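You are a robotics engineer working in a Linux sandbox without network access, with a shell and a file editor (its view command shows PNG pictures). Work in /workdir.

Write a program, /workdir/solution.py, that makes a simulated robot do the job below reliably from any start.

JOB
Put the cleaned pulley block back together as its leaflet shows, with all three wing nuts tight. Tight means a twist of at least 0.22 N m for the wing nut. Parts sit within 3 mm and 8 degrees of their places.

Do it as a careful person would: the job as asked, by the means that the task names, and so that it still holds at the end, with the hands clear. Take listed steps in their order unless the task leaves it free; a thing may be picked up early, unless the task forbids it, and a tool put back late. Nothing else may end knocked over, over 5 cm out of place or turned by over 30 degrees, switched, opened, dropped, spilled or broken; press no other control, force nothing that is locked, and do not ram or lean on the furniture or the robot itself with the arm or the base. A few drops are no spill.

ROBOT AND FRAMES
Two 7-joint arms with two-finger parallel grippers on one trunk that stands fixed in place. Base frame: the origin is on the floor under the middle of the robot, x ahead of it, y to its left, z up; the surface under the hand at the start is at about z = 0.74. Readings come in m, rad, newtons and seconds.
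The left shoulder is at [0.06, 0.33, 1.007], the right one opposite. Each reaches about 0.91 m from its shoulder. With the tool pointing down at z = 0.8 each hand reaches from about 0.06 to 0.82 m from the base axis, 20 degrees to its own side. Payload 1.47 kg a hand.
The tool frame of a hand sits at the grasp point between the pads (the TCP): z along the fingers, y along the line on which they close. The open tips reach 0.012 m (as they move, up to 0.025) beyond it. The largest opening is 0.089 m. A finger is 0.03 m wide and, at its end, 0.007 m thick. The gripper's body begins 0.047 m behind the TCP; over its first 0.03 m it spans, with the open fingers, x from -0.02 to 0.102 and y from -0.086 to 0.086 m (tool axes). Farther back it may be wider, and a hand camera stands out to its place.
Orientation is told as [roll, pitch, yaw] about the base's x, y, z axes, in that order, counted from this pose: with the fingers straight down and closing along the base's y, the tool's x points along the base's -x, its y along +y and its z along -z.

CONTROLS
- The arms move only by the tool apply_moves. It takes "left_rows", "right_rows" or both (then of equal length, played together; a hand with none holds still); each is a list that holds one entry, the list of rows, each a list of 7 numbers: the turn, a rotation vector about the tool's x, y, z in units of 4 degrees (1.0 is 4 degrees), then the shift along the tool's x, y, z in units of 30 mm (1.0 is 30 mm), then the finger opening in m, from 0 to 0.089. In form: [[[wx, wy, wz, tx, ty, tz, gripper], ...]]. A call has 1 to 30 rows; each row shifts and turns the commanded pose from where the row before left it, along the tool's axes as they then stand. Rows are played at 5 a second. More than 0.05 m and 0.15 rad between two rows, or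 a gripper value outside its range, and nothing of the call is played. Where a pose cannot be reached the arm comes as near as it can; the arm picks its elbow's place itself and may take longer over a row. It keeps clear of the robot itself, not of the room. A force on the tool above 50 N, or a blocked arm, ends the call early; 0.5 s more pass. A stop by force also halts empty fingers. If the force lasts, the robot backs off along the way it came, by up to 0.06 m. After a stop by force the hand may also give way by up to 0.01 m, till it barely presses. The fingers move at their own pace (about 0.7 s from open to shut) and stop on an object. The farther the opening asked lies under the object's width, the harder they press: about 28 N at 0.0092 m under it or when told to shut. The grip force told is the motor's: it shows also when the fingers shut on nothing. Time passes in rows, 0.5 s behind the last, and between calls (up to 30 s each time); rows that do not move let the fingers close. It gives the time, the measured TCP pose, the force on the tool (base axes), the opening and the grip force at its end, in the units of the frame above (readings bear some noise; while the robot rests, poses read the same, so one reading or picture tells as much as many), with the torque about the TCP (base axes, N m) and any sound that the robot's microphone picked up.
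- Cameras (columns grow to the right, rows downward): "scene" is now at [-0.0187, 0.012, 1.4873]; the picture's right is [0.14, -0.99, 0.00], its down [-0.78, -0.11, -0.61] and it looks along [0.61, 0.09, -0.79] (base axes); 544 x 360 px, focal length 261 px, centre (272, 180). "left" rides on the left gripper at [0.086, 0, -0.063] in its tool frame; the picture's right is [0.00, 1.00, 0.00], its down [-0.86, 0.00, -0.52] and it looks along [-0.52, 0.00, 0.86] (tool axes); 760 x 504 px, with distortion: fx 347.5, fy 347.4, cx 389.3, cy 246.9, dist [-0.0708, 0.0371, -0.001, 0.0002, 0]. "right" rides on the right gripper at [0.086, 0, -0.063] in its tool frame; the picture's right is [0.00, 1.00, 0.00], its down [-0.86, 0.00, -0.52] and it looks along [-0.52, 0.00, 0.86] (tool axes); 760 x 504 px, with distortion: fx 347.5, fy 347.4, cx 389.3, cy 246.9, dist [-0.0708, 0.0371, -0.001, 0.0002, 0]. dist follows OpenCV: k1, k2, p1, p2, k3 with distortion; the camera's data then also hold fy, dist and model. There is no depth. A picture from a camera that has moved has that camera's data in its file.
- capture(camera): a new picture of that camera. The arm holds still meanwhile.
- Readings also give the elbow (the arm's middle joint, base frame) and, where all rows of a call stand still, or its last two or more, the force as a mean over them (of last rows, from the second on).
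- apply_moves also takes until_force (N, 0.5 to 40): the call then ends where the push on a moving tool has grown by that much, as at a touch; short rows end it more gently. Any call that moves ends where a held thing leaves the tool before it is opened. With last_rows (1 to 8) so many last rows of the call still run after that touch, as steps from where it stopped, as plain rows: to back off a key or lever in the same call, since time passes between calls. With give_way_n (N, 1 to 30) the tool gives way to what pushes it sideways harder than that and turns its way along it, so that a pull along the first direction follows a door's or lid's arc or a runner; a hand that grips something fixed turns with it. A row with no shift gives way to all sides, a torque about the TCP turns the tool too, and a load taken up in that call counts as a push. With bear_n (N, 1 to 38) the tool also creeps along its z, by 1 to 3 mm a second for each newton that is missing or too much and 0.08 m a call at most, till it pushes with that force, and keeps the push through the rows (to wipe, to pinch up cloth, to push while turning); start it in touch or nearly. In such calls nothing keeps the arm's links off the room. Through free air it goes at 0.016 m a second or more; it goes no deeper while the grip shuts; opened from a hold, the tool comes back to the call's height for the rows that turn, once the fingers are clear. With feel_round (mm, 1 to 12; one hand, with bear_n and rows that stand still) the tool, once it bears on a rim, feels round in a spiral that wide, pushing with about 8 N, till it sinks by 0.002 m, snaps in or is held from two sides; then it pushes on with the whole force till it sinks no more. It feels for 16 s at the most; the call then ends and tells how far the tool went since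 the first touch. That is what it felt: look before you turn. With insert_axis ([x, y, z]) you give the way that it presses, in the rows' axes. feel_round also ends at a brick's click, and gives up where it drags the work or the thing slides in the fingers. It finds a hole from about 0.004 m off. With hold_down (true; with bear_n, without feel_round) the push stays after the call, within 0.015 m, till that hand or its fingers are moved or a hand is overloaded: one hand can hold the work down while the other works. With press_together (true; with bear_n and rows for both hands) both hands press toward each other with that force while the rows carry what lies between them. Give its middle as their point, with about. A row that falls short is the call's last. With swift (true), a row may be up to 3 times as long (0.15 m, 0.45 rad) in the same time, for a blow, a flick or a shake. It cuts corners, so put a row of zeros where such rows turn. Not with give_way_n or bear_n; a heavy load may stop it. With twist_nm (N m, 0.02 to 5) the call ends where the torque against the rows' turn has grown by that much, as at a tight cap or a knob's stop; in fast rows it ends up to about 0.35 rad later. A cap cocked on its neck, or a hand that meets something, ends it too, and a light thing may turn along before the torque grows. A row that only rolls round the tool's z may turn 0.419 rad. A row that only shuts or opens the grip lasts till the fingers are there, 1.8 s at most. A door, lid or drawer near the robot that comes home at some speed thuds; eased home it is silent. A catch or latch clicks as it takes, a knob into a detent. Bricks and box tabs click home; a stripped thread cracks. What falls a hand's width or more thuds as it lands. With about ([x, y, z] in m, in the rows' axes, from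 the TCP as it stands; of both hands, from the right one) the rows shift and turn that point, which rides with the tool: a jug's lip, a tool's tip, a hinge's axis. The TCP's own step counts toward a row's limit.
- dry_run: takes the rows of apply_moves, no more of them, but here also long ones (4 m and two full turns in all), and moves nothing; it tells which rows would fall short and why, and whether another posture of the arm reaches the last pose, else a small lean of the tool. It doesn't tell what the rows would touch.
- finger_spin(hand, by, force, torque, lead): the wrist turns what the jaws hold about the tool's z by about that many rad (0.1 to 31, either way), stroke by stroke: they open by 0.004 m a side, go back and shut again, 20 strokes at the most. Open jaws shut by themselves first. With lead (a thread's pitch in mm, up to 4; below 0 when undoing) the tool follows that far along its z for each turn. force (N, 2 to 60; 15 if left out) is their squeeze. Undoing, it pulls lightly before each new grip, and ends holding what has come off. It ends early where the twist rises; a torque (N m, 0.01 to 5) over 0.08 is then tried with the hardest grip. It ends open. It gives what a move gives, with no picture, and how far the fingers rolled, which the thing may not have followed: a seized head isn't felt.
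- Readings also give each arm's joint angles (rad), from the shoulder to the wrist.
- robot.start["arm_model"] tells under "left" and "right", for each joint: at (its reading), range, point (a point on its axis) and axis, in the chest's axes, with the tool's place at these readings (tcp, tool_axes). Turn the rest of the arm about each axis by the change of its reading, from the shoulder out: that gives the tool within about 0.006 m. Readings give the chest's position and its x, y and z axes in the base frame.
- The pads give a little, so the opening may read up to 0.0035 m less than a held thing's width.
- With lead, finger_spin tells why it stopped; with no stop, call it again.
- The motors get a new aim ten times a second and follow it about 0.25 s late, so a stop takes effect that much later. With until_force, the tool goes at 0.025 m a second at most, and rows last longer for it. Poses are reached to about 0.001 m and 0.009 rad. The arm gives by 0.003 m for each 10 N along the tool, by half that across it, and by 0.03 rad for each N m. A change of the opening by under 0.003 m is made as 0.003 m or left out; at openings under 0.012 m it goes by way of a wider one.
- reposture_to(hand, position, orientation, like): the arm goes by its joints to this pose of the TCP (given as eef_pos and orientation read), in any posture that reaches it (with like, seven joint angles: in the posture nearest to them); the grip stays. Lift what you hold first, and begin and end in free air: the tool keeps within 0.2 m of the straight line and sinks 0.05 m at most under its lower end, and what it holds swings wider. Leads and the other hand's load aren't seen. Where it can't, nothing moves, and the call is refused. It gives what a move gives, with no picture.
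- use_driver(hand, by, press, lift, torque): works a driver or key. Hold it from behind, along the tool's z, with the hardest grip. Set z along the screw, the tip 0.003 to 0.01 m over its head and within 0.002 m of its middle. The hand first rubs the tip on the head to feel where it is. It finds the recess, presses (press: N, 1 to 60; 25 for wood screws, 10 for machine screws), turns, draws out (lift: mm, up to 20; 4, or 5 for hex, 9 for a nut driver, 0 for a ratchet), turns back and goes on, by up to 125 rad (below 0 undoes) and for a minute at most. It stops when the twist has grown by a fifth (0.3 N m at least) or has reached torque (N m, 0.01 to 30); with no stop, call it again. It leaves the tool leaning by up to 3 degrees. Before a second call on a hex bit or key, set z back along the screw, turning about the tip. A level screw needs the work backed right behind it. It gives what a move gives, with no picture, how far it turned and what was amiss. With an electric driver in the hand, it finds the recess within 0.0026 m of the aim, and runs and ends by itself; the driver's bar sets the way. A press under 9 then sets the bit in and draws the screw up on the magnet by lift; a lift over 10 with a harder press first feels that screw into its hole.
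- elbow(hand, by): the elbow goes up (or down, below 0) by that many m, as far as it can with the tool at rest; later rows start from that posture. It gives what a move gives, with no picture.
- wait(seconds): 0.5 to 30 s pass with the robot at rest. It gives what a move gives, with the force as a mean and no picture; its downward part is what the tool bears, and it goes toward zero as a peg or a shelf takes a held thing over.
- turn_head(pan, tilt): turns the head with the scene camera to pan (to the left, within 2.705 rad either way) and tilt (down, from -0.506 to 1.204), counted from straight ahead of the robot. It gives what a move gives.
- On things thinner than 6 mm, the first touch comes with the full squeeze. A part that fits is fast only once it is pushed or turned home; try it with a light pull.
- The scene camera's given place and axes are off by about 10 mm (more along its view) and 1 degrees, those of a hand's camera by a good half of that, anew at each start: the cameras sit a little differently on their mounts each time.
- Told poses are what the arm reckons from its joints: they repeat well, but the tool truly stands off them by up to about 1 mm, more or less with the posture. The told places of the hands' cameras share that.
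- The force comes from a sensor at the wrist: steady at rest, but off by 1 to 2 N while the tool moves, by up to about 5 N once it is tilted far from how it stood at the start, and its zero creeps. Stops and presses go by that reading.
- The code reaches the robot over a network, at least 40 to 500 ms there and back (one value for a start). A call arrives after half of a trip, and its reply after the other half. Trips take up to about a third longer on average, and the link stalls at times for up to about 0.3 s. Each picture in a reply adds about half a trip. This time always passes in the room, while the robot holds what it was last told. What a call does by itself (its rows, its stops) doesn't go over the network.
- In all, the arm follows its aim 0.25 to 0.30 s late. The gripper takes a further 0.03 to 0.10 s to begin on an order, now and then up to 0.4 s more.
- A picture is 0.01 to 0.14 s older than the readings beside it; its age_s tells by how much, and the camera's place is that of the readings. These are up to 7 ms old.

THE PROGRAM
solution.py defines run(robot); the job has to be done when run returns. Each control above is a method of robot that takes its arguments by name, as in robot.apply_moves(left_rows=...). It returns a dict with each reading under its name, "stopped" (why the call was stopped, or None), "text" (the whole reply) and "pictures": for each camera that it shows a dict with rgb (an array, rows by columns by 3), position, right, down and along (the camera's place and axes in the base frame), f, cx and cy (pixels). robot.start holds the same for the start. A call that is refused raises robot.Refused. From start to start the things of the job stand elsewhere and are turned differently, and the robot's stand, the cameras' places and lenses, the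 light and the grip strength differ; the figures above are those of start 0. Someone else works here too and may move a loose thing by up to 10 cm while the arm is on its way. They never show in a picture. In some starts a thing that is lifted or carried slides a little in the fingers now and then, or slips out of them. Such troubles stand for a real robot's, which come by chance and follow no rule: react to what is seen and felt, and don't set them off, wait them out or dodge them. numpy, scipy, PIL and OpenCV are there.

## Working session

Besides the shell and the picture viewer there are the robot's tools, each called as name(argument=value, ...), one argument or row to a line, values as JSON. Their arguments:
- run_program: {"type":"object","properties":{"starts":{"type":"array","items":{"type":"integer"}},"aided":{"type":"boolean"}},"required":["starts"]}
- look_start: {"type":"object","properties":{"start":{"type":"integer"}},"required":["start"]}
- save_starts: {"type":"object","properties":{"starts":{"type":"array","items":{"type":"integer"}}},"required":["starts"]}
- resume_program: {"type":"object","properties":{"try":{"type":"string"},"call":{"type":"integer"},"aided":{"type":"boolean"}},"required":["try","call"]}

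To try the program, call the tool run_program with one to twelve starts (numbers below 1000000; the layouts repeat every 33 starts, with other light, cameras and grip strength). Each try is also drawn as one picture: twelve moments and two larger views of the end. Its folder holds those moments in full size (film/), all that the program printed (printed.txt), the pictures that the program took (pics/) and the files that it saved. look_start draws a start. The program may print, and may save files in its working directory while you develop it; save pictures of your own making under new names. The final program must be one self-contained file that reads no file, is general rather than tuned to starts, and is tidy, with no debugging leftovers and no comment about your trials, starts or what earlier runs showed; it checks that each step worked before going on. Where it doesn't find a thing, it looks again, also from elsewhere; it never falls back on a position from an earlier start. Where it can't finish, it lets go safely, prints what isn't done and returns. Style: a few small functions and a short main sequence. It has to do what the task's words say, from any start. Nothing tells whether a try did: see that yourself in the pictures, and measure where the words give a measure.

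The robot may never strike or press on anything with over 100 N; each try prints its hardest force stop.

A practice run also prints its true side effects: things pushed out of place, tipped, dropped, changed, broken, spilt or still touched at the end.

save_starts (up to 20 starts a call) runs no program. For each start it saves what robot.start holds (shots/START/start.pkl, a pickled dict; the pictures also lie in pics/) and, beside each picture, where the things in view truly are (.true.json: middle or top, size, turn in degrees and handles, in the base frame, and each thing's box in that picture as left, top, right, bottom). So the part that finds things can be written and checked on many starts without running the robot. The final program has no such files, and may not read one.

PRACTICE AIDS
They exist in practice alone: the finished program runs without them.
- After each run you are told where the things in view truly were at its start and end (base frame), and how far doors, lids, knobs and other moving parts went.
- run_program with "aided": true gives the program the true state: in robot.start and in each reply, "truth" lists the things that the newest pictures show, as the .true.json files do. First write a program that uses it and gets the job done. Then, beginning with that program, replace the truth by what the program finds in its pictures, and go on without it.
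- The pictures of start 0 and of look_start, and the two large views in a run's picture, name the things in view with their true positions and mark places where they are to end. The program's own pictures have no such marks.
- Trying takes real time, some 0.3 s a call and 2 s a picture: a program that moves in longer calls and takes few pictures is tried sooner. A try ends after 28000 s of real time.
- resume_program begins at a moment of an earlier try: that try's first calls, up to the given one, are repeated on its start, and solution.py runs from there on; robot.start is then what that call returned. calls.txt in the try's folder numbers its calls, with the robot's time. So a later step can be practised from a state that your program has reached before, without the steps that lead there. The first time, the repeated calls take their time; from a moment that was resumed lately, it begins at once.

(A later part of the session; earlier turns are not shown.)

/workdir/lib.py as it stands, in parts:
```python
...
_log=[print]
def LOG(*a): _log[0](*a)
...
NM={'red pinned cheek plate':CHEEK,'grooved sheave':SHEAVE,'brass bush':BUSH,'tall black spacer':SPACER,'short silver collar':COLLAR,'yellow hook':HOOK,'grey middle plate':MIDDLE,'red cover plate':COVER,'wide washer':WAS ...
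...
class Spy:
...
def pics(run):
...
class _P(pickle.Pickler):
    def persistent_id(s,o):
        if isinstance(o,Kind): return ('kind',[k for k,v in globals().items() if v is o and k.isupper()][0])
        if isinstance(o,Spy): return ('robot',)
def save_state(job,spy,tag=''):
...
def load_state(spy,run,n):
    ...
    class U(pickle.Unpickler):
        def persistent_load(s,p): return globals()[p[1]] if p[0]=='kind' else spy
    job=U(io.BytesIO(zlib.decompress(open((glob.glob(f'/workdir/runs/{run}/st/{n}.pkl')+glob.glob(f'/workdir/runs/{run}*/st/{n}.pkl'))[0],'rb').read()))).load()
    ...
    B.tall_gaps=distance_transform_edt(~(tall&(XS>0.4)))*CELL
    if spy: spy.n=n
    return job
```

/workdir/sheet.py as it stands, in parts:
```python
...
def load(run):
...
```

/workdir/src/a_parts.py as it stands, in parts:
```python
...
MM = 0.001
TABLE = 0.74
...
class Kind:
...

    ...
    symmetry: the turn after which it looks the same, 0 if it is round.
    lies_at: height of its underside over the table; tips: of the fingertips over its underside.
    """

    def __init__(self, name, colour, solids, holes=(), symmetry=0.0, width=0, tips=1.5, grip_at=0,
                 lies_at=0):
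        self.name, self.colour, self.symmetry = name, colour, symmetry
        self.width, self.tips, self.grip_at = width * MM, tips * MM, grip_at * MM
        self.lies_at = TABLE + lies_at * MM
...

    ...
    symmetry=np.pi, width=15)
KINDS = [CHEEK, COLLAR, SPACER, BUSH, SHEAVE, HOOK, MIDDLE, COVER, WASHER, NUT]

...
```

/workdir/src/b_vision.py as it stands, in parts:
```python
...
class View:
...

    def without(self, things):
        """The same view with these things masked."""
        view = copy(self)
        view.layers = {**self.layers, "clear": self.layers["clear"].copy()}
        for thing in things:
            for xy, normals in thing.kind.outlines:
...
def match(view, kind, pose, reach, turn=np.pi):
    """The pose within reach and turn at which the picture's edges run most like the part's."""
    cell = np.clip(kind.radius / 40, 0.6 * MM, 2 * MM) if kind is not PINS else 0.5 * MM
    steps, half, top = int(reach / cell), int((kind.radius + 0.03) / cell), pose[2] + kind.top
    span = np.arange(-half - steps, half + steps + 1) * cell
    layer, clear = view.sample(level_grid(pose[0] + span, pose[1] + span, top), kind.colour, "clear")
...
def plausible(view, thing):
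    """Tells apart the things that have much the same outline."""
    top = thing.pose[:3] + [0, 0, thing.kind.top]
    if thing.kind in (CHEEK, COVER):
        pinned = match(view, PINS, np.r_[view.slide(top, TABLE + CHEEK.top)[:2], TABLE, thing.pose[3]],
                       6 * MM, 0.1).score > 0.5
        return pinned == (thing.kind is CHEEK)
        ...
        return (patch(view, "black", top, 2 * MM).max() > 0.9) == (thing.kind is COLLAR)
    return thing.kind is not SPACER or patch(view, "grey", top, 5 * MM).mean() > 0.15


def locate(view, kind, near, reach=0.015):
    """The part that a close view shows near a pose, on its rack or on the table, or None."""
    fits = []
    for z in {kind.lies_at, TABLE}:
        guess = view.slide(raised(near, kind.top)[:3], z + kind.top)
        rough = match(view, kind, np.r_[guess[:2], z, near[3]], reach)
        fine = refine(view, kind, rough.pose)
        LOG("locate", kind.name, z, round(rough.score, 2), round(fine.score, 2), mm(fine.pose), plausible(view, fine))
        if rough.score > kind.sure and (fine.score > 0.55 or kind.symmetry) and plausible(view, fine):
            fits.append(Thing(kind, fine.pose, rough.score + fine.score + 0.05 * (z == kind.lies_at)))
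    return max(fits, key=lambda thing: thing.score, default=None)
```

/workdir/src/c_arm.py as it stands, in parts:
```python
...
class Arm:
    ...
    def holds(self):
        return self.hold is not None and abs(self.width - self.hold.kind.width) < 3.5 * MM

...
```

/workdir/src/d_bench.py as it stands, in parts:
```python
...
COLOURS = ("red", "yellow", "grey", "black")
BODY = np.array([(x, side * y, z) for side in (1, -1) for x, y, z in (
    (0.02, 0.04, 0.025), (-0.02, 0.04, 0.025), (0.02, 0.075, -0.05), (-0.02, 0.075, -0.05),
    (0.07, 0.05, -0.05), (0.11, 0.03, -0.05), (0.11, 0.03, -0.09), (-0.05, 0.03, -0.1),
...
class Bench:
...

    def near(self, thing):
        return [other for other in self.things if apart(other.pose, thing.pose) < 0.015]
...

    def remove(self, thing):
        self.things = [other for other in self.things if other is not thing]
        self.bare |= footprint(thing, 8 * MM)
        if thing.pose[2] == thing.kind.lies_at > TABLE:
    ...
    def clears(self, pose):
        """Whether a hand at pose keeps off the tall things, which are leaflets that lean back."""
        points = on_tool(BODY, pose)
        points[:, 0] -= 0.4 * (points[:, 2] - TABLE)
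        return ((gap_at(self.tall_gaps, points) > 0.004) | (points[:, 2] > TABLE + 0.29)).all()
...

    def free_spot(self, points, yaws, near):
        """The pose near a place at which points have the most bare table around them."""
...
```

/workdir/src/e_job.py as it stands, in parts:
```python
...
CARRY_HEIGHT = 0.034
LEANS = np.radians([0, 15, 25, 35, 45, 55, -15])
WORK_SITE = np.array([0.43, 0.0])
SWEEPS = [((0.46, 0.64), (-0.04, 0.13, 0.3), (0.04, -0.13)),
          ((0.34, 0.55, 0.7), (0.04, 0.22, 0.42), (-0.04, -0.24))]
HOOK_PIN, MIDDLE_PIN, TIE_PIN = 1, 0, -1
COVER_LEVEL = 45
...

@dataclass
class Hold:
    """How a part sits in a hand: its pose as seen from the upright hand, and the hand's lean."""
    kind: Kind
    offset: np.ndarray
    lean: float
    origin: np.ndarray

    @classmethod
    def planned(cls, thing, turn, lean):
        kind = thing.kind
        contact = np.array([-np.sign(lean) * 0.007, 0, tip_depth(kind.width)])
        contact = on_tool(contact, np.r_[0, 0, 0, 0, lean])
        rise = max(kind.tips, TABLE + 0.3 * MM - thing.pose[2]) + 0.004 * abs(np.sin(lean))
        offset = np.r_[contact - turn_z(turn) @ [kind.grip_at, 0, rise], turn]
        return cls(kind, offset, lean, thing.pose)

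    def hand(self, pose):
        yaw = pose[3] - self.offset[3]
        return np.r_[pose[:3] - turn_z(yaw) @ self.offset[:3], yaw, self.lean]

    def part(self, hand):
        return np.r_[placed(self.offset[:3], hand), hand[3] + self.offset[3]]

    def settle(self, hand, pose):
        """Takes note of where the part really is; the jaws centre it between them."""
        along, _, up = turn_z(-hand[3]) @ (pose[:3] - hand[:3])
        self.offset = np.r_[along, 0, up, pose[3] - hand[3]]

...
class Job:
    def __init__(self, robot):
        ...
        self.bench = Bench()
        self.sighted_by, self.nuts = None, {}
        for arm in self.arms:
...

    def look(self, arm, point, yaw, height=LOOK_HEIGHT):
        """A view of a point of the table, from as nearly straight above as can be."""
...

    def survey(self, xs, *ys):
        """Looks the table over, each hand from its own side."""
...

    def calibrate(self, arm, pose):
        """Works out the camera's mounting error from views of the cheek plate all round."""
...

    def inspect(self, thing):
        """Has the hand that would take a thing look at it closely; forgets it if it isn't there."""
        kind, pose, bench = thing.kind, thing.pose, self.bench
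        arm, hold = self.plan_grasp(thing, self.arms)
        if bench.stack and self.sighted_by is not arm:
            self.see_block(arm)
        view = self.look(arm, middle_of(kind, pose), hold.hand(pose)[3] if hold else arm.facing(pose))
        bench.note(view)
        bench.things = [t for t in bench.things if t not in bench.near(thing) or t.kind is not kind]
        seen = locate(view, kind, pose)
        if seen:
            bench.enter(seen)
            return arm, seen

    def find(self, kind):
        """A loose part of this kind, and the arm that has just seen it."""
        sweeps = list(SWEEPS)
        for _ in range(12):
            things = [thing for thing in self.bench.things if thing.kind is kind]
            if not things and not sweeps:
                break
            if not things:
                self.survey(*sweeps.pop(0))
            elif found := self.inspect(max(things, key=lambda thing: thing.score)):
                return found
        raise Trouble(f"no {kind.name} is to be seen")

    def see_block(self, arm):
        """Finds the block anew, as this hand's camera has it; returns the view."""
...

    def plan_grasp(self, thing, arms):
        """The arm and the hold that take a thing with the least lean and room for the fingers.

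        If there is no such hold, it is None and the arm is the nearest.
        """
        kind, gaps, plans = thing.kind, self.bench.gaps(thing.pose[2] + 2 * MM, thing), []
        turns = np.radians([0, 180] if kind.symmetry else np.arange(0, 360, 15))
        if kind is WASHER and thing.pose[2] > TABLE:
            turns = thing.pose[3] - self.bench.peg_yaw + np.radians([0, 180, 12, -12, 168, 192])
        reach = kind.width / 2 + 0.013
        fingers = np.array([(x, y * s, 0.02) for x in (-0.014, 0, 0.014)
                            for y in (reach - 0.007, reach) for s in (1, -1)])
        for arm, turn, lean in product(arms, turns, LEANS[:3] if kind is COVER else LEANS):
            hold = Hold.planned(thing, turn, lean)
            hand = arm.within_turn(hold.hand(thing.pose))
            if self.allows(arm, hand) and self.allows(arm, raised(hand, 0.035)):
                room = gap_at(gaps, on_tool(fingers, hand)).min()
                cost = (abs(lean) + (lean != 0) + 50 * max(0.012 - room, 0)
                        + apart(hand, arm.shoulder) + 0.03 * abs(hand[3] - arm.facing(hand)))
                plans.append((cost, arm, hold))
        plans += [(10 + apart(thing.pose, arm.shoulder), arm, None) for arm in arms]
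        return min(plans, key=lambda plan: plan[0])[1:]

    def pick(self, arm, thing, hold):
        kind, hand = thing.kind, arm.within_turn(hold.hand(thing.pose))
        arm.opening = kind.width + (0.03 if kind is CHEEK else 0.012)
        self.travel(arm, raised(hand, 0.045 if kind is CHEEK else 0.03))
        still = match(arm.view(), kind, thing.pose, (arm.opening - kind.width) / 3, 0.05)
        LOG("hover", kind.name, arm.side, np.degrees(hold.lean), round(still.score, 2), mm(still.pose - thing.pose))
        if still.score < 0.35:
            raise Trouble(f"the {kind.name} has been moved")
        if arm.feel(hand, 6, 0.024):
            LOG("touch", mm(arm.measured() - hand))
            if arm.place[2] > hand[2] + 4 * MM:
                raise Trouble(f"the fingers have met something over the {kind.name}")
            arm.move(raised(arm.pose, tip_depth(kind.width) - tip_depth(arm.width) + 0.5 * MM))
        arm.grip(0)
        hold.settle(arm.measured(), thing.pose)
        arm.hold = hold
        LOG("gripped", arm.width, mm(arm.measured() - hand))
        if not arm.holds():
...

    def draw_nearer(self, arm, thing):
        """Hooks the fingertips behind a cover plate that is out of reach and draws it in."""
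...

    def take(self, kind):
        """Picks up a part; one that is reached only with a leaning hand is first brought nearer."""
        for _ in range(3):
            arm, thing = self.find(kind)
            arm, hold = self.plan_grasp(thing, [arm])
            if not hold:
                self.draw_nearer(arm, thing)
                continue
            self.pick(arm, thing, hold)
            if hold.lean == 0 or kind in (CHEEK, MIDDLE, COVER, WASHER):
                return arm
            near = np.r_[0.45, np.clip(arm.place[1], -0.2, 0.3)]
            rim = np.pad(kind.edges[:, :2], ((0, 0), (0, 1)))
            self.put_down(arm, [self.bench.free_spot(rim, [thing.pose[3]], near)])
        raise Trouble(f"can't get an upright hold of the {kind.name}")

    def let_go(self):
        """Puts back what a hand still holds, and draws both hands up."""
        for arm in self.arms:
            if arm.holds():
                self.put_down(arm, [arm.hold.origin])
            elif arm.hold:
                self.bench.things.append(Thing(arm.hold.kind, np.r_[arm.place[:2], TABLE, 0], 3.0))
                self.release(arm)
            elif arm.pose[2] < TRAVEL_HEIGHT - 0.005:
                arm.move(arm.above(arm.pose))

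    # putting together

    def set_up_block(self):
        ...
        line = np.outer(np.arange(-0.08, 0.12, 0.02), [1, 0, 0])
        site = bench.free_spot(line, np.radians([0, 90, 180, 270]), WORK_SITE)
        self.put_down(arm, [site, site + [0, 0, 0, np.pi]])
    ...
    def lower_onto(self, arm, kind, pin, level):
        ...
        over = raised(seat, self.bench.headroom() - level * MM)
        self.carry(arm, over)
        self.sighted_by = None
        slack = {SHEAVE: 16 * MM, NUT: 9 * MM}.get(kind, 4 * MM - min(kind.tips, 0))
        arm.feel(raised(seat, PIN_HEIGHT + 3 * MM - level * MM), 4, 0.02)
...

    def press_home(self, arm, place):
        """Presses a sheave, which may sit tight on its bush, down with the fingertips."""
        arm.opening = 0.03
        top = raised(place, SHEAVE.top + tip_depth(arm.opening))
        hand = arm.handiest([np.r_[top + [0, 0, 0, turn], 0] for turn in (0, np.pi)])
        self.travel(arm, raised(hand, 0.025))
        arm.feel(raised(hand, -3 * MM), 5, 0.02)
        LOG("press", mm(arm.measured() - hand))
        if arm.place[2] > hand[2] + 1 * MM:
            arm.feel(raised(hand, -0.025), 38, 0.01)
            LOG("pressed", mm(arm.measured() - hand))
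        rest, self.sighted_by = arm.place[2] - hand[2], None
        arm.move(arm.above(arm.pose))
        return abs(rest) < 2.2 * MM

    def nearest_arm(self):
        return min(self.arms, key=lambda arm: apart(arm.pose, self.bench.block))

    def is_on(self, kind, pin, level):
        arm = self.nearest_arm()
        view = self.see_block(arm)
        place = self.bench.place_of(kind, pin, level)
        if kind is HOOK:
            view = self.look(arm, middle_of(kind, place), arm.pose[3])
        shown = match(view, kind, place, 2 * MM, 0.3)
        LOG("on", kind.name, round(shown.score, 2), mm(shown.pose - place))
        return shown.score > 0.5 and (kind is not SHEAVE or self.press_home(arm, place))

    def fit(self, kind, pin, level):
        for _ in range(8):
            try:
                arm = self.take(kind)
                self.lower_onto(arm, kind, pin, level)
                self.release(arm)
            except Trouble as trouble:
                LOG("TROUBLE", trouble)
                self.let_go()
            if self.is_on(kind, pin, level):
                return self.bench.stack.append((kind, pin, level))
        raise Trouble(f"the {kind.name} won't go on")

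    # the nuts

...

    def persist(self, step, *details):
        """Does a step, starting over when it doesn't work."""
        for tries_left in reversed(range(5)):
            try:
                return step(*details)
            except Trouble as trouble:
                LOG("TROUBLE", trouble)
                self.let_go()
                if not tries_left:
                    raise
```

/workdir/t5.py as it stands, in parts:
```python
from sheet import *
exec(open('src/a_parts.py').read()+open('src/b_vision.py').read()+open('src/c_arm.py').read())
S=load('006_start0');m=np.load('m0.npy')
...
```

```bash
cd /workdir && cp -r src src_023 && python - <<'EOF'
def edit(p,pairs):
    s=open(p).read()
    for a,b in pairs:
        assert s.count(a)==1,(p,a,s.count(a))
        s=s.replace(a,b)
    open(p,'w').write(s)
def between(p,a,b,new):
    s=open(p).read();i=s.index(a);j=s.index(b,i) if b else len(s)
    open(p,'w').write(s[:i]+new+s[j:])

edit('src/a_parts.py',[
('''    lies_at: height of its underside over the table; tips: of the fingertips over its underside.
    """
''','''    lies_at: height of its underside over the table; tips: of the fingertips over its underside.
    corner: how far toward the low corner of a leaning fingertip it is held.
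    upright: if this is the shape of a part that has fallen over, the part as it stands.
    """
'''),
('''                 lies_at=0):
        self.name, self.colour, self.symmetry = name, colour, symmetry
''','''                 lies_at=0, corner=7, upright=None):
        self.name, self.colour, self.symmetry = name, colour, symmetry
        self.upright, self.fallen, self.corner = upright or self, bool(upright), corner * MM
'''),
('''KINDS = [CHEEK''','''

def fallen_tube(kind, length, width):
    corners = [(x * (length / 2 - 1), y * (width / 2 - 1), 1) for x in (-1, 1) for y in (-1, 1)]
    return Kind(kind.name, kind.colour, [(corners, 0.35 * width, 0.65 * width)], symmetry=np.pi,
                width=width, tips=0.5, corner=0, upright=kind)


FALLEN_NUT = Kind(NUT.name, NUT.colour, [([(6, -4.5, 2), (6, 4.5, 2), (11, -4, 3), (11, 4, 3)], 7, 7)] + [
    ([(0, 11.8 * s, 4.8), (7, 7.5 * s, 1.2)], 6, 6) for s in (-1, 1)], symmetry=2 * np.pi, width=33,
    tips=0, upright=NUT)
FALLEN = {COLLAR: fallen_tube(COLLAR, 12, 20), SPACER: fallen_tube(SPACER, 18, 16),
          BUSH: fallen_tube(BUSH, 18, 19), NUT: FALLEN_NUT}
KINDS = [CHEEK'''),
])
edit('src/b_vision.py',[
('''if kind is not PINS else 0.5 * MM
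''','''if kind is not PINS else 0.5 * MM
    cell = max(cell, reach / 100)
'''),
('''    top = thing.pose[:3] + [0, 0, thing.kind.top]
''','''    top = thing.pose[:3] + [0, 0, thing.kind.top]
    if thing.kind.upright is SPACER:
        return patch(view, "grey", top, 5 * MM).mean() > 0.15
'''),
('''    return thing.kind is not SPACER or patch(view, "grey", top, 5 * MM).mean() > 0.15
''','''    return True


def along_gleam(view, kind, pose):
    """The pose of a fallen tube, turned so that its axis runs along the gleam on it."""
    span = np.linspace(-4 * MM, 4 * MM, 17)
    shade = view.sample(placed(level_grid(span, span, kind.top), pose), "black")[0]
    return pose + [0, 0, 0, np.pi / 2 * (shade.mean(0).std() > shade.mean(1).std())]
''')])
between('src/b_vision.py','def locate(',None,'''def locate(view, kind, near, reach=0.015):
    """The part that a view shows near a place, on its rack, on the table or fallen over, or None."""
    fits = []
    for shape, z in {(kind, kind.lies_at), (kind, TABLE), (FALLEN.get(kind, kind), TABLE)}:
        guess = view.slide(raised(near[:3], shape.top), z + shape.top)
        rough = match(view, shape, np.r_[guess[:2], z, 0], reach)
        if shape.fallen and kind is not NUT:
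            rough.pose = along_gleam(view, shape, rough.pose)
        rough = match(view, shape, rough.pose, 3 * MM, 0.2)
        fine = refine(view, shape, rough.pose)
        LOG("locate", kind.name, shape.fallen, z, round(rough.score, 2), round(fine.score, 2), mm(fine.pose), plausible(view, fine))
        if rough.score > shape.sure and (fine.score > 0.55 or shape.symmetry) and plausible(view, fine):
            fits.append(Thing(shape, fine.pose, rough.score + fine.score + 0.05 * (z == kind.lies_at)))
    return max(fits, key=lambda thing: thing.score, default=None)
''')
edit('src/b_vision.py',[('''    def without(self, things):
        """The same view with these things masked."""
        view = copy(self)
        view.layers = {**self.layers, "clear": self.layers["clear"].copy()}
''','''    def without(self, things, points=np.zeros((0, 3))):
        """The same view with these things and points masked."""
        view, spots = copy(self), np.ones_like(self.layers["clear"])
        column, row = self.project(points).astype(int).clip(0, np.array(spots.shape[::-1]) - 1).T
        spots[row, column] = 0
        view.layers = {**self.layers, "clear": self.layers["clear"] * cv2.erode(spots, np.ones((5, 5)))}
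''')])

edit('src/d_bench.py',[
('for side in (1, -1) for x, y, z in (\n    (0.02, 0.04, 0.025)','for side in (1, 0, -1) for x, y, z in (\n    (0.02, 0.04, 0.025)'),
('''    def near(self, thing):''','''    def loose(self, kind):
        return [thing for thing in self.things if thing.kind.upright is kind]

    def unexplained(self, view):
        """The view with all masked that is known or was on the table before."""
        return view.without(self.things + self.racks + self.stacked(), GRID[self.gaps(TABLE) == 0])

    def near(self, thing):'''),
('''    def remove(self, thing):
        self.things = [other for other in self.things if other is not thing]
''','''    def forget(self, thing):
        self.things = [other for other in self.things if other is not thing]

    def remove(self, thing):
        self.forget(thing)
'''),
('''        """Whether a hand at pose keeps off the tall things, which are leaflets that lean back."""
        points = on_tool(BODY, pose)
''','''        """Whether a hand at pose keeps off the block and the leaflets, which lean back."""
        points = on_tool(BODY, pose)
        low = points[(BODY[:, 2] < 0) & (points[:, 2] < TABLE + 0.07)]
        if self.stack and any(apart(point, self.place_of(PINS, pin, 0)) < 0.055
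                              for point in low for pin in (-1, 0, 1)):
            return False
'''),
])
between('src/d_bench.py','    def free_spot(',None,'''    def free_spots(self, points, yaws, near):
        """Poses near a place, first those at which points have the most bare table around them."""
        gaps, span = self.gaps(TABLE), np.arange(-0.14, 0.141, 0.01)
        spots = [np.array([near[0] + x, near[1] + y, TABLE, yaw]) for x, y, yaw in product(span, span, yaws)]
        return sorted(spots, key=lambda spot: 0.05 * apart(spot, near)
                      - min(gap_at(gaps, placed(points, spot)).min(), 0.06))
''')
edit('src/c_arm.py',[('abs(self.width - self.hold.kind.width) < 3.5 * MM','abs(self.width - self.hold.width) < 3.5 * MM')])

p='src/e_job.py'
edit(p,[('35, 45, 55, -15])','35, 45, 55, -20])\nRIGHTING_LEAN = np.radians(62)'),
('''SWEEPS = [((0.46, 0.64), (-0.04, 0.13, 0.3), (0.04, -0.13)),
          ((0.34, 0.55, 0.7), (0.04, 0.22, 0.42), (-0.04, -0.24))]
''','''SURVEY_XS, SURVEY_YS = (0.46, 0.64), {"left": (-0.04, 0.13, 0.3), "right": (0.04, -0.13)}
SEARCH_SPOTS = list(product(np.arange(0.32, 0.85, 0.16), np.arange(-0.28, 0.6, 0.16)))
''')])
between(p,'@dataclass\nclass Hold','    def hand(self, pose)','''@dataclass
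class Hold:
    """How a part sits in a hand: its pose as seen from the upright hand, and the hand's lean."""
    kind: Kind
    offset: np.ndarray
    lean: float
    width: float

    @classmethod
    def planned(cls, thing, turn, lean):
        kind = thing.kind
        contact = np.array([-np.sign(lean) * kind.corner, 0, tip_depth(kind.width)])
        contact = on_tool(contact, np.r_[0, 0, 0, 0, lean])
        rise = max(kind.tips, TABLE + 0.3 * MM - thing.pose[2])
        rise += (FINGER_HALF_WIDTH - kind.corner) * abs(np.sin(lean))
        offset = np.r_[contact - turn_z(turn) @ [kind.grip_at, 0, rise], turn]
        return cls(kind, offset, lean, kind.width)

    def can_right(self):
        """Whether leaning the hand back would stand a fallen part up."""
        return self.kind.fallen and self.lean <= 0 and abs(wrap(self.offset[3], self.kind.symmetry)) < 0.1

    def righted(self):
        upright, tipping = self.kind.upright, Rotation.from_euler("y", RIGHTING_LEAN - self.lean)
        middle = tipping.apply(raised(self.offset[:3], 0.75 * self.kind.top))
        return Hold(upright, np.r_[raised(middle, -0.7 * upright.top), np.pi / 2], RIGHTING_LEAN, self.width)

''')
between(p,'    def survey(','    def calibrate(','''    def survey(self):
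        """Looks the table over, each hand from its own side."""
        for arm in self.arms:
            for i, y in enumerate(SURVEY_YS[arm.side]):
                for x in SURVEY_XS[::(-1) ** i]:
                    pose = np.array([x, y + arm.sign * CAMERA[0], 0.98, arm.sign * np.pi / 2, 0])
                    pose = arm.within_turn(pose)
                    if self.allows(arm, pose):
                        self.travel(arm, pose)
                        self.bench.note(arm.view(slack=8 * MM))
        LOG("survey", [(t.kind.name, *mm(t.pose)[:2].round().tolist(), round(float(t.score), 2)) for t in self.bench.things])

    def search(self, kind, near, reach):
        """Looks for a missing part, from the nearest places outward; tells whether it is found."""
        bench = self.bench
        count = len(bench.loose(kind))
        for spot in sorted([near[:2], *SEARCH_SPOTS], key=lambda spot: apart(spot, near)):
            spot = np.r_[spot, TABLE]
            arm = min(self.arms, key=lambda arm: apart(spot, arm.shoulder) + 0.3 * apart(spot, arm.pose))
            pose = self.outlook(arm, spot, arm.facing(spot))
            if apart(spot, near) > reach or pose is None:
                continue
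            view = self.look(arm, spot, pose[3])
            if stray := locate(bench.unexplained(view), kind, spot, 0.11):
                bench.enter(Thing(stray.kind, stray.pose, JUST_HANDLED))
            bench.note(view)
            LOG("search", kind.name, mm(spot), stray and mm(stray.pose), len(bench.loose(kind)) - count)
            if len(bench.loose(kind)) > count:
                return True
        return False

''')
between(p,'    def look(','    def survey(','''    def outlook(self, arm, point, yaw, height=LOOK_HEIGHT):
        """A pose from which a point of the table is seen as nearly from above as can be, or None."""
        inward = heading(arm.facing(point))
        for back, turn, lean in product((0, 0.03, 0.06, 0.1, 0.15), np.radians(
                [0, 30, -30, 60, -60, 90, -90, 135, -135, 180]), np.radians([20, 35, 50, 0])):
            eye = np.r_[point[:2], TABLE + height] + back * inward
            axes = tool_axes(np.r_[eye, yaw + turn, lean])
            pose = arm.within_turn(np.r_[eye - axes @ CAMERA, yaw + turn, lean])
            right, down, along = CAMERA_AXES @ axes.T @ (np.r_[point[:2], TABLE] - eye)
            if -0.4 < down / along < 0.12 and abs(right / along) < 0.7 and self.allows(arm, pose):
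                return pose

    def look(self, arm, point, yaw, height=LOOK_HEIGHT):
        pose, arm.opening = self.outlook(arm, point, yaw, height), WIDE_OPEN
        if pose is None:
            raise Trouble("found no pose to look from")
        self.travel(arm, pose)
        return arm.view()

''')
between(p,'    def inspect(','    def see_block(','''    def inspect(self, thing):
        """Has the hand that would take a thing look at it closely; searches if it isn't there."""
        kind, pose, bench = thing.kind, thing.pose, self.bench
        arm, hold = self.plan_grasp(thing, self.arms)
        if bench.stack and self.sighted_by is not arm:
            self.see_block(arm)
        bench.forget(thing)
        view = self.look(arm, middle_of(kind, pose), hold.hand(pose)[3] if hold else arm.facing(pose))
        seen = locate(view.without(bench.stacked()), kind.upright, pose)
        if seen:
            bench.note(view)
            bench.enter(seen)
            return arm, seen
        self.search(kind.upright, pose, 0.22)

    def find(self, kind):
        """A loose part of this kind, and the arm that has just seen it."""
        for _ in range(6):
            if not self.bench.loose(kind) and not self.search(kind, WORK_SITE, np.inf):
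                break
            if found := self.inspect(max(self.bench.loose(kind), key=lambda thing: thing.score)):
                return found
        raise Trouble(f"no {kind.name} is to be seen")

''')
between(p,'    def plan_grasp(','    def draw_nearer(','''    def plan_grasp(self, thing, arms):
        """The arm and the hold that take a thing with the least lean and room for the fingers.

        If there is no such hold, it is None and the arm is the nearest.
        """
        kind, gaps, plans = thing.kind, self.bench.gaps(thing.pose[2] + 2 * MM, thing), []
        turns = np.radians([0, 180] if kind.symmetry and not kind.fallen else np.arange(0, 360, 15))
        if kind is WASHER and thing.pose[2] > TABLE:
            turns = thing.pose[3] - self.bench.peg_yaw + np.radians([0, 180, 12, -12, 168, 192])
        reach = kind.width / 2 + 0.013
        fingers = np.array([(x, y * s, 0.02) for x in (-0.014, 0, 0.014)
                            for y in (reach - 0.007, reach) for s in (1, -1)])
        for arm, turn, lean in product(arms, turns, LEANS[:3] if kind is COVER else LEANS):
            hold = Hold.planned(thing, turn, lean)
            hand = arm.within_turn(hold.hand(thing.pose))
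            if self.allows(arm, hand) and self.allows(arm, raised(hand, 0.035)):
                room = gap_at(gaps, on_tool(fingers, hand)).min()
                cost = lean - 2 if hold.can_right() and room > 2 * MM else abs(lean) + (lean != 0)
                cost += (50 * max(0.012 - room, 0) + apart(hand, arm.shoulder)
                         + 0.03 * abs(hand[3] - arm.facing(hand)))
                plans.append((cost, arm, hold))
        plans += [(10 + apart(thing.pose, arm.shoulder), arm, None) for arm in arms]
        return min(plans, key=lambda plan: plan[0])[1:]

    def pick(self, arm, thing, hold):
        kind, hand = thing.kind, arm.within_turn(hold.hand(thing.pose))
        arm.opening = kind.width + (0.03 if kind is CHEEK else 0.012)
        self.travel(arm, raised(hand, 0.045 if kind is CHEEK else 0.03))
        still = match(arm.view(), kind, thing.pose, (arm.opening - kind.width) / 3, 0.05)
        LOG("hover", kind.name, kind.fallen, arm.side, np.degrees(hold.lean), np.degrees(hold.offset[3]), round(still.score, 2), mm(still.pose - thing.pose))
        if still.score < 0.35 and not kind.fallen:
            raise Trouble(f"the {kind.name} has been moved")
        flat = thing.pose[2] + kind.tips <= TABLE
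        if arm.feel(raised(hand, -3 * MM * flat), 6, 0.012 if flat else 0.024):
            LOG("touch", mm(arm.measured() - hand))
            if arm.place[2] > hand[2] + 4 * MM:
                raise Trouble(f"the fingers have met something over the {kind.name}")
            arm.move(raised(arm.pose, tip_depth(kind.width) - tip_depth(arm.width) + 0.5 * MM))
        arm.grip(0)
        hold.settle(arm.measured(), thing.pose)
        if kind.fallen and not hold.can_right():
            hold.width = max(arm.width, 0.01)
        arm.hold = hold
        self.bench.remove(thing)
        LOG("gripped", arm.width, mm(arm.measured() - hand))
        if not arm.holds():
            raise Trouble(f"the jaws have not closed on the {kind.name}")

    def release(self, arm):
        arm.grip(arm.width + 0.008)
        arm.hold = None
        arm.move(arm.above(arm.pose))

    def put_down(self, arm, poses):
        """Sets the held part down at the one of these poses that suits the wrist best."""
        hold = arm.hold
        hand = arm.handiest([hold.hand(pose) for pose in poses])
        bring = self.carry if abs(hand[4] - arm.pose[4]) < 0.1 else self.travel
        bring(arm, raised(hand, 0.02))
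        arm.feel(raised(hand, -6 * MM), 4)
        pose = hold.part(arm.measured())
        LOG("put down", hold.kind.name, arm.stopped is not None, mm(pose))
        self.bench.enter(Thing(hold.kind, np.r_[pose[:2], TABLE, pose[3]], JUST_HANDLED))
        self.release(arm)

    def set_aside(self, arm):
        """Puts the held part down on a clear spot where an upright hand reaches it."""
        hold = arm.hold
        near = np.r_[0.45 + 0.1 * np.sin(hold.lean), np.clip(arm.place[1], -0.15, 0.3)]
        rim = np.pad(hold.kind.edges[::4, :2], ((0, 0), (0, 1)))
        for spot in self.bench.free_spots(rim, [arm.facing(near) + hold.offset[3]], near):
            hand = arm.within_turn(hold.hand(spot))
            if self.allows(arm, hand) and arm.reaches(np.r_[spot[:2], TRAVEL_HEIGHT, hand[3], 0]):
                return self.put_down(arm, [spot])
        raise Trouble(f"there is no room for the {hold.kind.name}")

''')
between(p,'    def take(','    # putting together','''    def take(self, kind):
        """Picks up a part; one that has fallen over is first stood up, a far one brought nearer."""
        for _ in range(6):
            arm, thing = self.find(kind)
            arm, hold = self.plan_grasp(thing, [arm])
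            if not hold:
                self.draw_nearer(arm, thing)
                continue
            self.pick(arm, thing, hold)
            if hold.kind is kind and (hold.lean == 0 or kind in (CHEEK, MIDDLE, COVER, WASHER)):
                return arm
            if hold.can_right():
                arm.hold = hold.righted()
            self.set_aside(arm)
        raise Trouble(f"can't get an upright hold of the {kind.name}")

    def let_go(self):
        """Puts down what a hand still holds, notes where a part was lost, and draws the hands up."""
        for arm in self.arms:
            if arm.holds():
                self.set_aside(arm)
            elif arm.hold:
                pose = arm.hold.part(arm.pose)
                self.bench.things.append(Thing(arm.hold.kind, np.r_[pose[:2], TABLE, pose[3]], JUST_HANDLED))
                self.release(arm)
            elif arm.pose[2] < TRAVEL_HEIGHT - 0.005:
                arm.move(arm.above(arm.pose))

''')
edit(p,[('site = bench.free_spot(line, np.radians([0, 90, 180, 270]), WORK_SITE)','site = bench.free_spots(line, np.radians([0, 90, 180, 270]), WORK_SITE)[0]'),
('WORK_SITE = np.array([0.43, 0.0])\n','WORK_SITE = np.array([0.44, 0.0])\nJUST_HANDLED = 3.0\n'),
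('''        self.carry(arm, over)
        self.sighted_by = None
''','''        self.carry(arm, over)
        self.sighted_by, self.may_be_on = None, True
'''),
('self.sighted_by, self.nuts = None, {}','self.sighted_by, self.may_be_on, self.nuts = None, False, {}'),
])
between(p,'    def press_home(','    # the nuts','''    def press_home(self, arm, place):
        """Presses a sheave, which may sit tight on its bush, down; tells whether there is one."""
        arm.opening = 0.03
        top = raised(place, SHEAVE.top + tip_depth(arm.opening))
        hand = arm.handiest([np.r_[top + [0, 0, 0, turn], 0] for turn in (0, np.pi)])
        self.travel(arm, raised(hand, 0.025))
        arm.feel(raised(hand, -5 * MM), 5, 0.02)
        LOG("press", mm(arm.measured() - hand))
        if arm.place[2] > hand[2] + 1 * MM:
            arm.feel(raised(hand, -0.025), 38, 0.01)
            LOG("pressed", mm(arm.measured() - hand))
        rest, self.sighted_by = arm.place[2] - hand[2], None
        arm.move(arm.above(arm.pose))
        if rest > 2.2 * MM:
            raise Trouble("the sheave does not go down on its bush")
        return rest > -3 * MM

    def nearest_arm(self):
        return min(self.arms, key=lambda arm: apart(arm.pose, self.bench.block))

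    def is_on(self, kind, pin, level, least_score):
        arm = self.nearest_arm()
        view = self.see_block(arm)
        place = self.bench.place_of(kind, pin, level)
        if kind is SHEAVE:
            return self.press_home(arm, place)
        if kind is HOOK:
            view = self.look(arm, middle_of(kind, place), arm.pose[3])
        shown = match(view, kind, place, 2 * MM, 0.3)
        LOG("on", kind.name, round(shown.score, 2), mm(shown.pose - place))
        return shown.score > least_score

    def fit(self, kind, pin, level):
        """Puts a part on its pin, unless an earlier attempt has left it there after all."""
        if not (self.may_be_on and self.is_on(kind, pin, level, 0.6)):
            self.may_be_on = False
            arm = self.take(kind)
            self.lower_onto(arm, kind, pin, level)
            self.release(arm)
            if not self.is_on(kind, pin, level, 0.4):
                raise Trouble(f"the {kind.name} is not on its pin")
        self.may_be_on = False
        self.bench.stack.append((kind, pin, level))

''')
between(p,'    def persist(',None,'''    def persist(self, step, *details):
        """Does a step, starting over when it doesn't work."""
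        for tries_left in reversed(range(8)):
            try:
                self.let_go()
                return step(*details)
            except Trouble as trouble:
                LOG("TROUBLE", trouble)
                if not tries_left:
                    raise
''')
s=open('lib.py').read()
s=s.replace("""        if isinstance(o,Kind): return ('kind',[k for k,v in globals().items() if v is o and k.isupper()][0])
""","""        if isinstance(o,Kind): return ('fallen' if o.fallen else 'kind',[k for k,v in globals().items() if v is o.upright and k.isupper()][0])
""").replace("return globals()[p[1]] if p[0]=='kind' else spy","return globals()[p[1]] if p[0]=='kind' else FALLEN[globals()[p[1]]] if p[0]=='fallen' else spy")
s=s.replace("    if spy: spy.n=n\n","    if spy: spy.n=n\n    job.__dict__.setdefault('may_be_on',False);job.__dict__.setdefault('nuts',{})\n")
open('lib.py','w').write(s)
EOF
cat > t19.py <<'EOF'
from lib import *
import lib
lib._log[0]=lambda *a:out.append(f'{"F" if a[2] else "U"} {a[4]:.2f} {a[5]:.2f}')
D=pickle.load(open('drops.pkl','rb'));C={}
for run,n,name,h,sp,side,t,spot in sorted(D,key=lambda d:d[2]):
    if not t: continue
    kind=NM[t['name']];z=round(t['centre'][2]*1e3)
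    if run not in C: C[run]={p['n']:p for p in pics(run)}
    p=C[run][n];job=load_state(None,run,n);arm=[a for a in job.arms if a.side==side][0];B=job.bench
    v=mkview(p,arm.mount,2*MM);c=np.array(t['centre']);out=[]
    B.things=[x for x in B.things if apart(middle_of(x.kind,x.pose),c)>0.02]
    t0=time.time();u=B.unexplained(v);r=locate(u,kind,spot,0.11);dt=time.time()-t0
    print(run[9:],n,name,z,sorted(out),r and (r.kind.fallen,round(apart(middle_of(r.kind,r.pose),c)*1e3),round(np.degrees(wrap(r.pose[3]-np.radians(t['yaw']+90),np.pi)))),round(dt,1))
EOF
python t19.py
```

```text
1 109 bush 750 ['F 0.93 0.73', 'U 0.83 0.44'] (True, 1, 0) 0.3
1 157 bush 750 ['F 0.93 0.62', 'U 0.87 0.41'] (True, 1, 1) 0.2
2 119 bush 749 ['F 0.74 0.54', 'U 0.94 0.67'] (False, 0, -29) 0.2
6 130 bush 749 ['F 0.77 0.27', 'U 0.94 0.90'] (False, 2, -34) 0.3
6 181 bush 750 ['F 0.94 0.60', 'U 0.88 0.49'] (True, 1, 0) 0.2
8 119 bush 749 ['F 0.74 0.35', 'U 0.95 0.72'] (False, 1, -41) 0.4
8 160 bush 750 ['F 0.93 0.60', 'U 0.89 0.49'] (True, 1, 2) 0.2
1 89 collar 750 ['F 0.86 0.49', 'U 0.31 0.24'] (True, 3, 2) 0.2
1 134 collar 750 ['F 0.90 0.51', 'U 0.30 0.16'] (True, 2, 2) 0.2
2 92 collar 750 ['F 0.82 0.46', 'U 0.28 0.12'] (True, 2, -3) 0.2
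2 149 collar 750 ['F 0.80 0.44', 'U 0.32 0.21'] (True, 3, -5) 0.2
6 106 collar 746 ['F 0.58 0.17', 'U 0.99 1.00'] (False, 1, 40) 0.2
6 155 collar 746 ['F 0.52 0.27', 'U 0.99 0.99'] (False, 1, 54) 0.1
8 97 collar 746 ['F 0.53 0.24', 'U 0.99 0.90'] (False, 1, -63) 0.1
8 140 collar 746 ['F 0.51 0.32', 'U 0.99 0.93'] (False, 1, -66) 0.1
1 179 hook 748 ['U 0.98 0.66'] (False, 6, 89) 0.6
2 192 hook 748 ['U 0.98 0.66'] (False, 6, 89) 0.6
6 211 hook 748 ['U 0.98 0.67'] (False, 5, 89) 1.0
8 194 hook 748 ['U 0.98 0.62'] (False, 7, 89) 0.9
1 234 middle plate 742 ['U 0.81 0.33', 'U 0.99 1.00'] (False, 4, -90) 1.9
2 262 middle plate 742 ['U 0.81 0.31', 'U 0.99 1.00'] (False, 3, 90) 1.9
6 263 middle plate 752 ['U 0.84 0.35', 'U 0.98 0.50'] (False, 5, 88) 1.8
8 255 middle plate 742 ['U 0.76 0.37', 'U 0.98 1.00'] (False, 5, -90) 1.6
1 99 spacer 748 ['F 0.91 0.75', 'U 0.68 0.36'] (True, 1, 2) 0.1
1 147 spacer 748 ['F 0.84 0.48', 'U 0.79 0.39'] (True, 0, -1) 0.1
2 107 spacer 748 ['F 0.92 0.75', 'U 0.71 0.36'] (True, 0, 0) 0.1
2 159 spacer 748 ['F 0.89 0.61', 'U 0.70 0.39'] (True, 0, -1) 0.1
6 120 spacer 748 ['F 0.95 0.93', 'U 0.63 0.33'] (True, 1, -1) 0.1
6 171 spacer 749 ['F 0.78 0.39', 'U 0.98 1.00'] (False, 2, 9) 0.2
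8 107 spacer 748 ['F 0.93 0.82', 'U 0.74 0.39'] (True, 1, 0) 0.2
8 150 spacer 749 ['F 0.79 0.45', 'U 0.97 0.97'] (False, 1, -33) 0.2
1 199 washer 741 ['U 0.98 0.42', 'U 0.99 1.00'] (False, 1, 15) 0.1
2 221 washer 741 ['U 0.97 0.33', 'U 0.99 1.00'] (False, 1, 20) 0.2
6 239 washer 741 ['U 0.98 0.32', 'U 0.99 0.97'] (False, 1, -46) 0.1
8 214 washer 741 ['U 0.98 0.41', 'U 0.99 1.00'] (False, 1, 11) 0.1
1 79 wing nut 747 ['F 0.89 0.55', 'U 0.30 0.14'] (True, 1, -1) 0.9
1 119 wing nut 749 ['F 0.88 0.57', 'U 0.96 0.84'] (False, 1, -90) 0.9
1 168 wing nut 749 ['F 0.77 0.61', 'U 0.93 0.89'] (False, 1, 90) 1.0
1 189 wing nut 749 ['F 0.74 0.62', 'U 0.94 0.88'] (False, 1, -90) 0.8
1 209 wing nut 749 ['F 0.73 0.47', 'U 0.93 0.89'] (False, 1, -89) 0.9
1 219 wing nut 746 ['F 0.85 0.61', 'U 0.27 0.24'] (True, 105, 52) 1.0
2 82 wing nut 749 ['F 0.31 0.18', 'U 0.93 0.71'] (False, 1, -90) 1.0
2 134 wing nut 746 ['F 0.70 0.57', 'U 0.27 0.17'] (True, 2, -2) 0.9
2 179 wing nut 749 ['F 0.73 0.64', 'U 0.93 0.67'] (False, 1, -89) 0.9
2 208 wing nut 749 ['F 0.70 0.57', 'U 0.92 0.72'] (False, 1, -89) 0.8
2 239 wing nut 749 ['F 0.73 0.61', 'U 0.90 0.73'] (False, 2, -90) 0.8
5 96 wing nut 749 ['F 0.29 0.14', 'U 0.94 0.85'] (False, 0, -89) 0.9
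6 96 wing nut 749 ['F 0.31 0.18', 'U 0.92 0.84'] (False, 1, -89) 0.8
6 145 wing nut 746 ['F 0.59 0.45', 'U 0.25 0.15'] None 1.0
6 196 wing nut 749 ['F 0.31 0.18', 'U 0.94 0.88'] (False, 1, -89) 1.0
6 226 wing nut 746 ['F 0.78 0.63', 'U 0.33 0.26'] (True, 1, 0) 1.1
6 253 wing nut 746 ['F 0.67 0.41', 'U 0.32 0.19'] (True, 147, -24) 1.0
8 84 wing nut 749 ['F 0.33 0.21', 'U 0.95 0.84'] (False, 2, 90) 1.1
8 184 wing nut 749 ['F 0.32 0.21', 'U 0.95 0.88'] (False, 1, -90) 0.9
8 204 wing nut 749 ['F 0.35 0.17', 'U 0.94 0.80'] (False, 1, -90) 1.0
8 227 wing nut 747 ['F 0.84 0.53', 'U 0.35 0.31'] (True, 1, 1) 1.0
8 241 wing nut 749 ['F 0.35 0.26', 'U 0.94 0.87'] (False, 1, -89) 0.8
```

```bash
cd /workdir && python - <<'EOF'
s=open('src/a_parts.py').read()
s=s.replace("    tips=0, upright=NUT)\n","    tips=0, upright=NUT)\nFALLEN_NUT.sure = 0.52\n")
open('src/a_parts.py','w').write(s)
s=open('lib.py').read()
s+='''
def inject(arm,spy,poses,k):
    """dev: opens the jaws from row k of a way, as a slip would"""
    poses=poses[:k+3]
    while len(poses)>30:
        n=len(poses)-20;arm.play(poses[:n]);poses=poses[n:];k-=n
    rows=arm.rows(poses)
    for r in rows[k:]: r[6]=min(arm.hold.width+0.012,0.088)
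    arm.read(spy.apply_moves(**{arm.side+'_rows':[rows]}));arm.adopt_reading();arm.grip(0)
    LOG('INJECTED',arm.hold.kind.name,mm(arm.pose))
    raise Trouble('injected')
'''
open('lib.py','w').write(s)
EOF
cat > solution.py <<'EOF'
import sys; sys.path.insert(0,'/workdir')
from lib import *
def run(robot):
    spy=Spy(robot);job=Job(spy);B=job.bench
    rng=np.random.default_rng(int(robot.start['left_eef_pos'][0]*1e4))
    job.survey()
    job.persist(job.set_up_block);save_state(job,spy,'block')
    res=[]
    for kind in (NUT,COLLAR,SPACER,BUSH,NUT,WASHER,NUT,COLLAR,MIDDLE,BUSH,NUT,SHEAVE,COVER):
        try:
            arm=job.persist(job.take,kind)
            spot=B.free_spots(np.zeros((1,3)),[0],np.r_[0.5,0.25*arm.sign+0.05 if arm.sign>0 else -0.12])[0]
            z=arm.hold.hand(np.r_[0,0,TABLE+0.072,0])[2]
            d=heading(rng.uniform(0,7));sp=0.03
            goal=arm.pose.copy();goal[:3]=np.r_[spot[:2],z]-d*sp*4;goal[4]=min(goal[4],0.3);goal=arm.within_turn(goal)
            job.travel(arm,goal)
            try: inject(arm,spy,goal+np.outer(np.arange(1,9),np.r_[d*sp,0,0]),3)
            except Trouble: pass
            n=spy.n;t=spy.last['time_s'];save_state(job,spy,'dropped')
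            arm=job.persist(job.take,kind);LOG('RECOVERED',kind.name,spy.last['time_s']-t);res.append(round(spy.last['time_s']-t))
            job.set_aside(arm)
        except Trouble as t:
            LOG('FAILED',t);res.append(kind.name);job.let_go()
    print(res)
    for a in job.arms: job.park(a)
EOF
```

```text
(no output)
```

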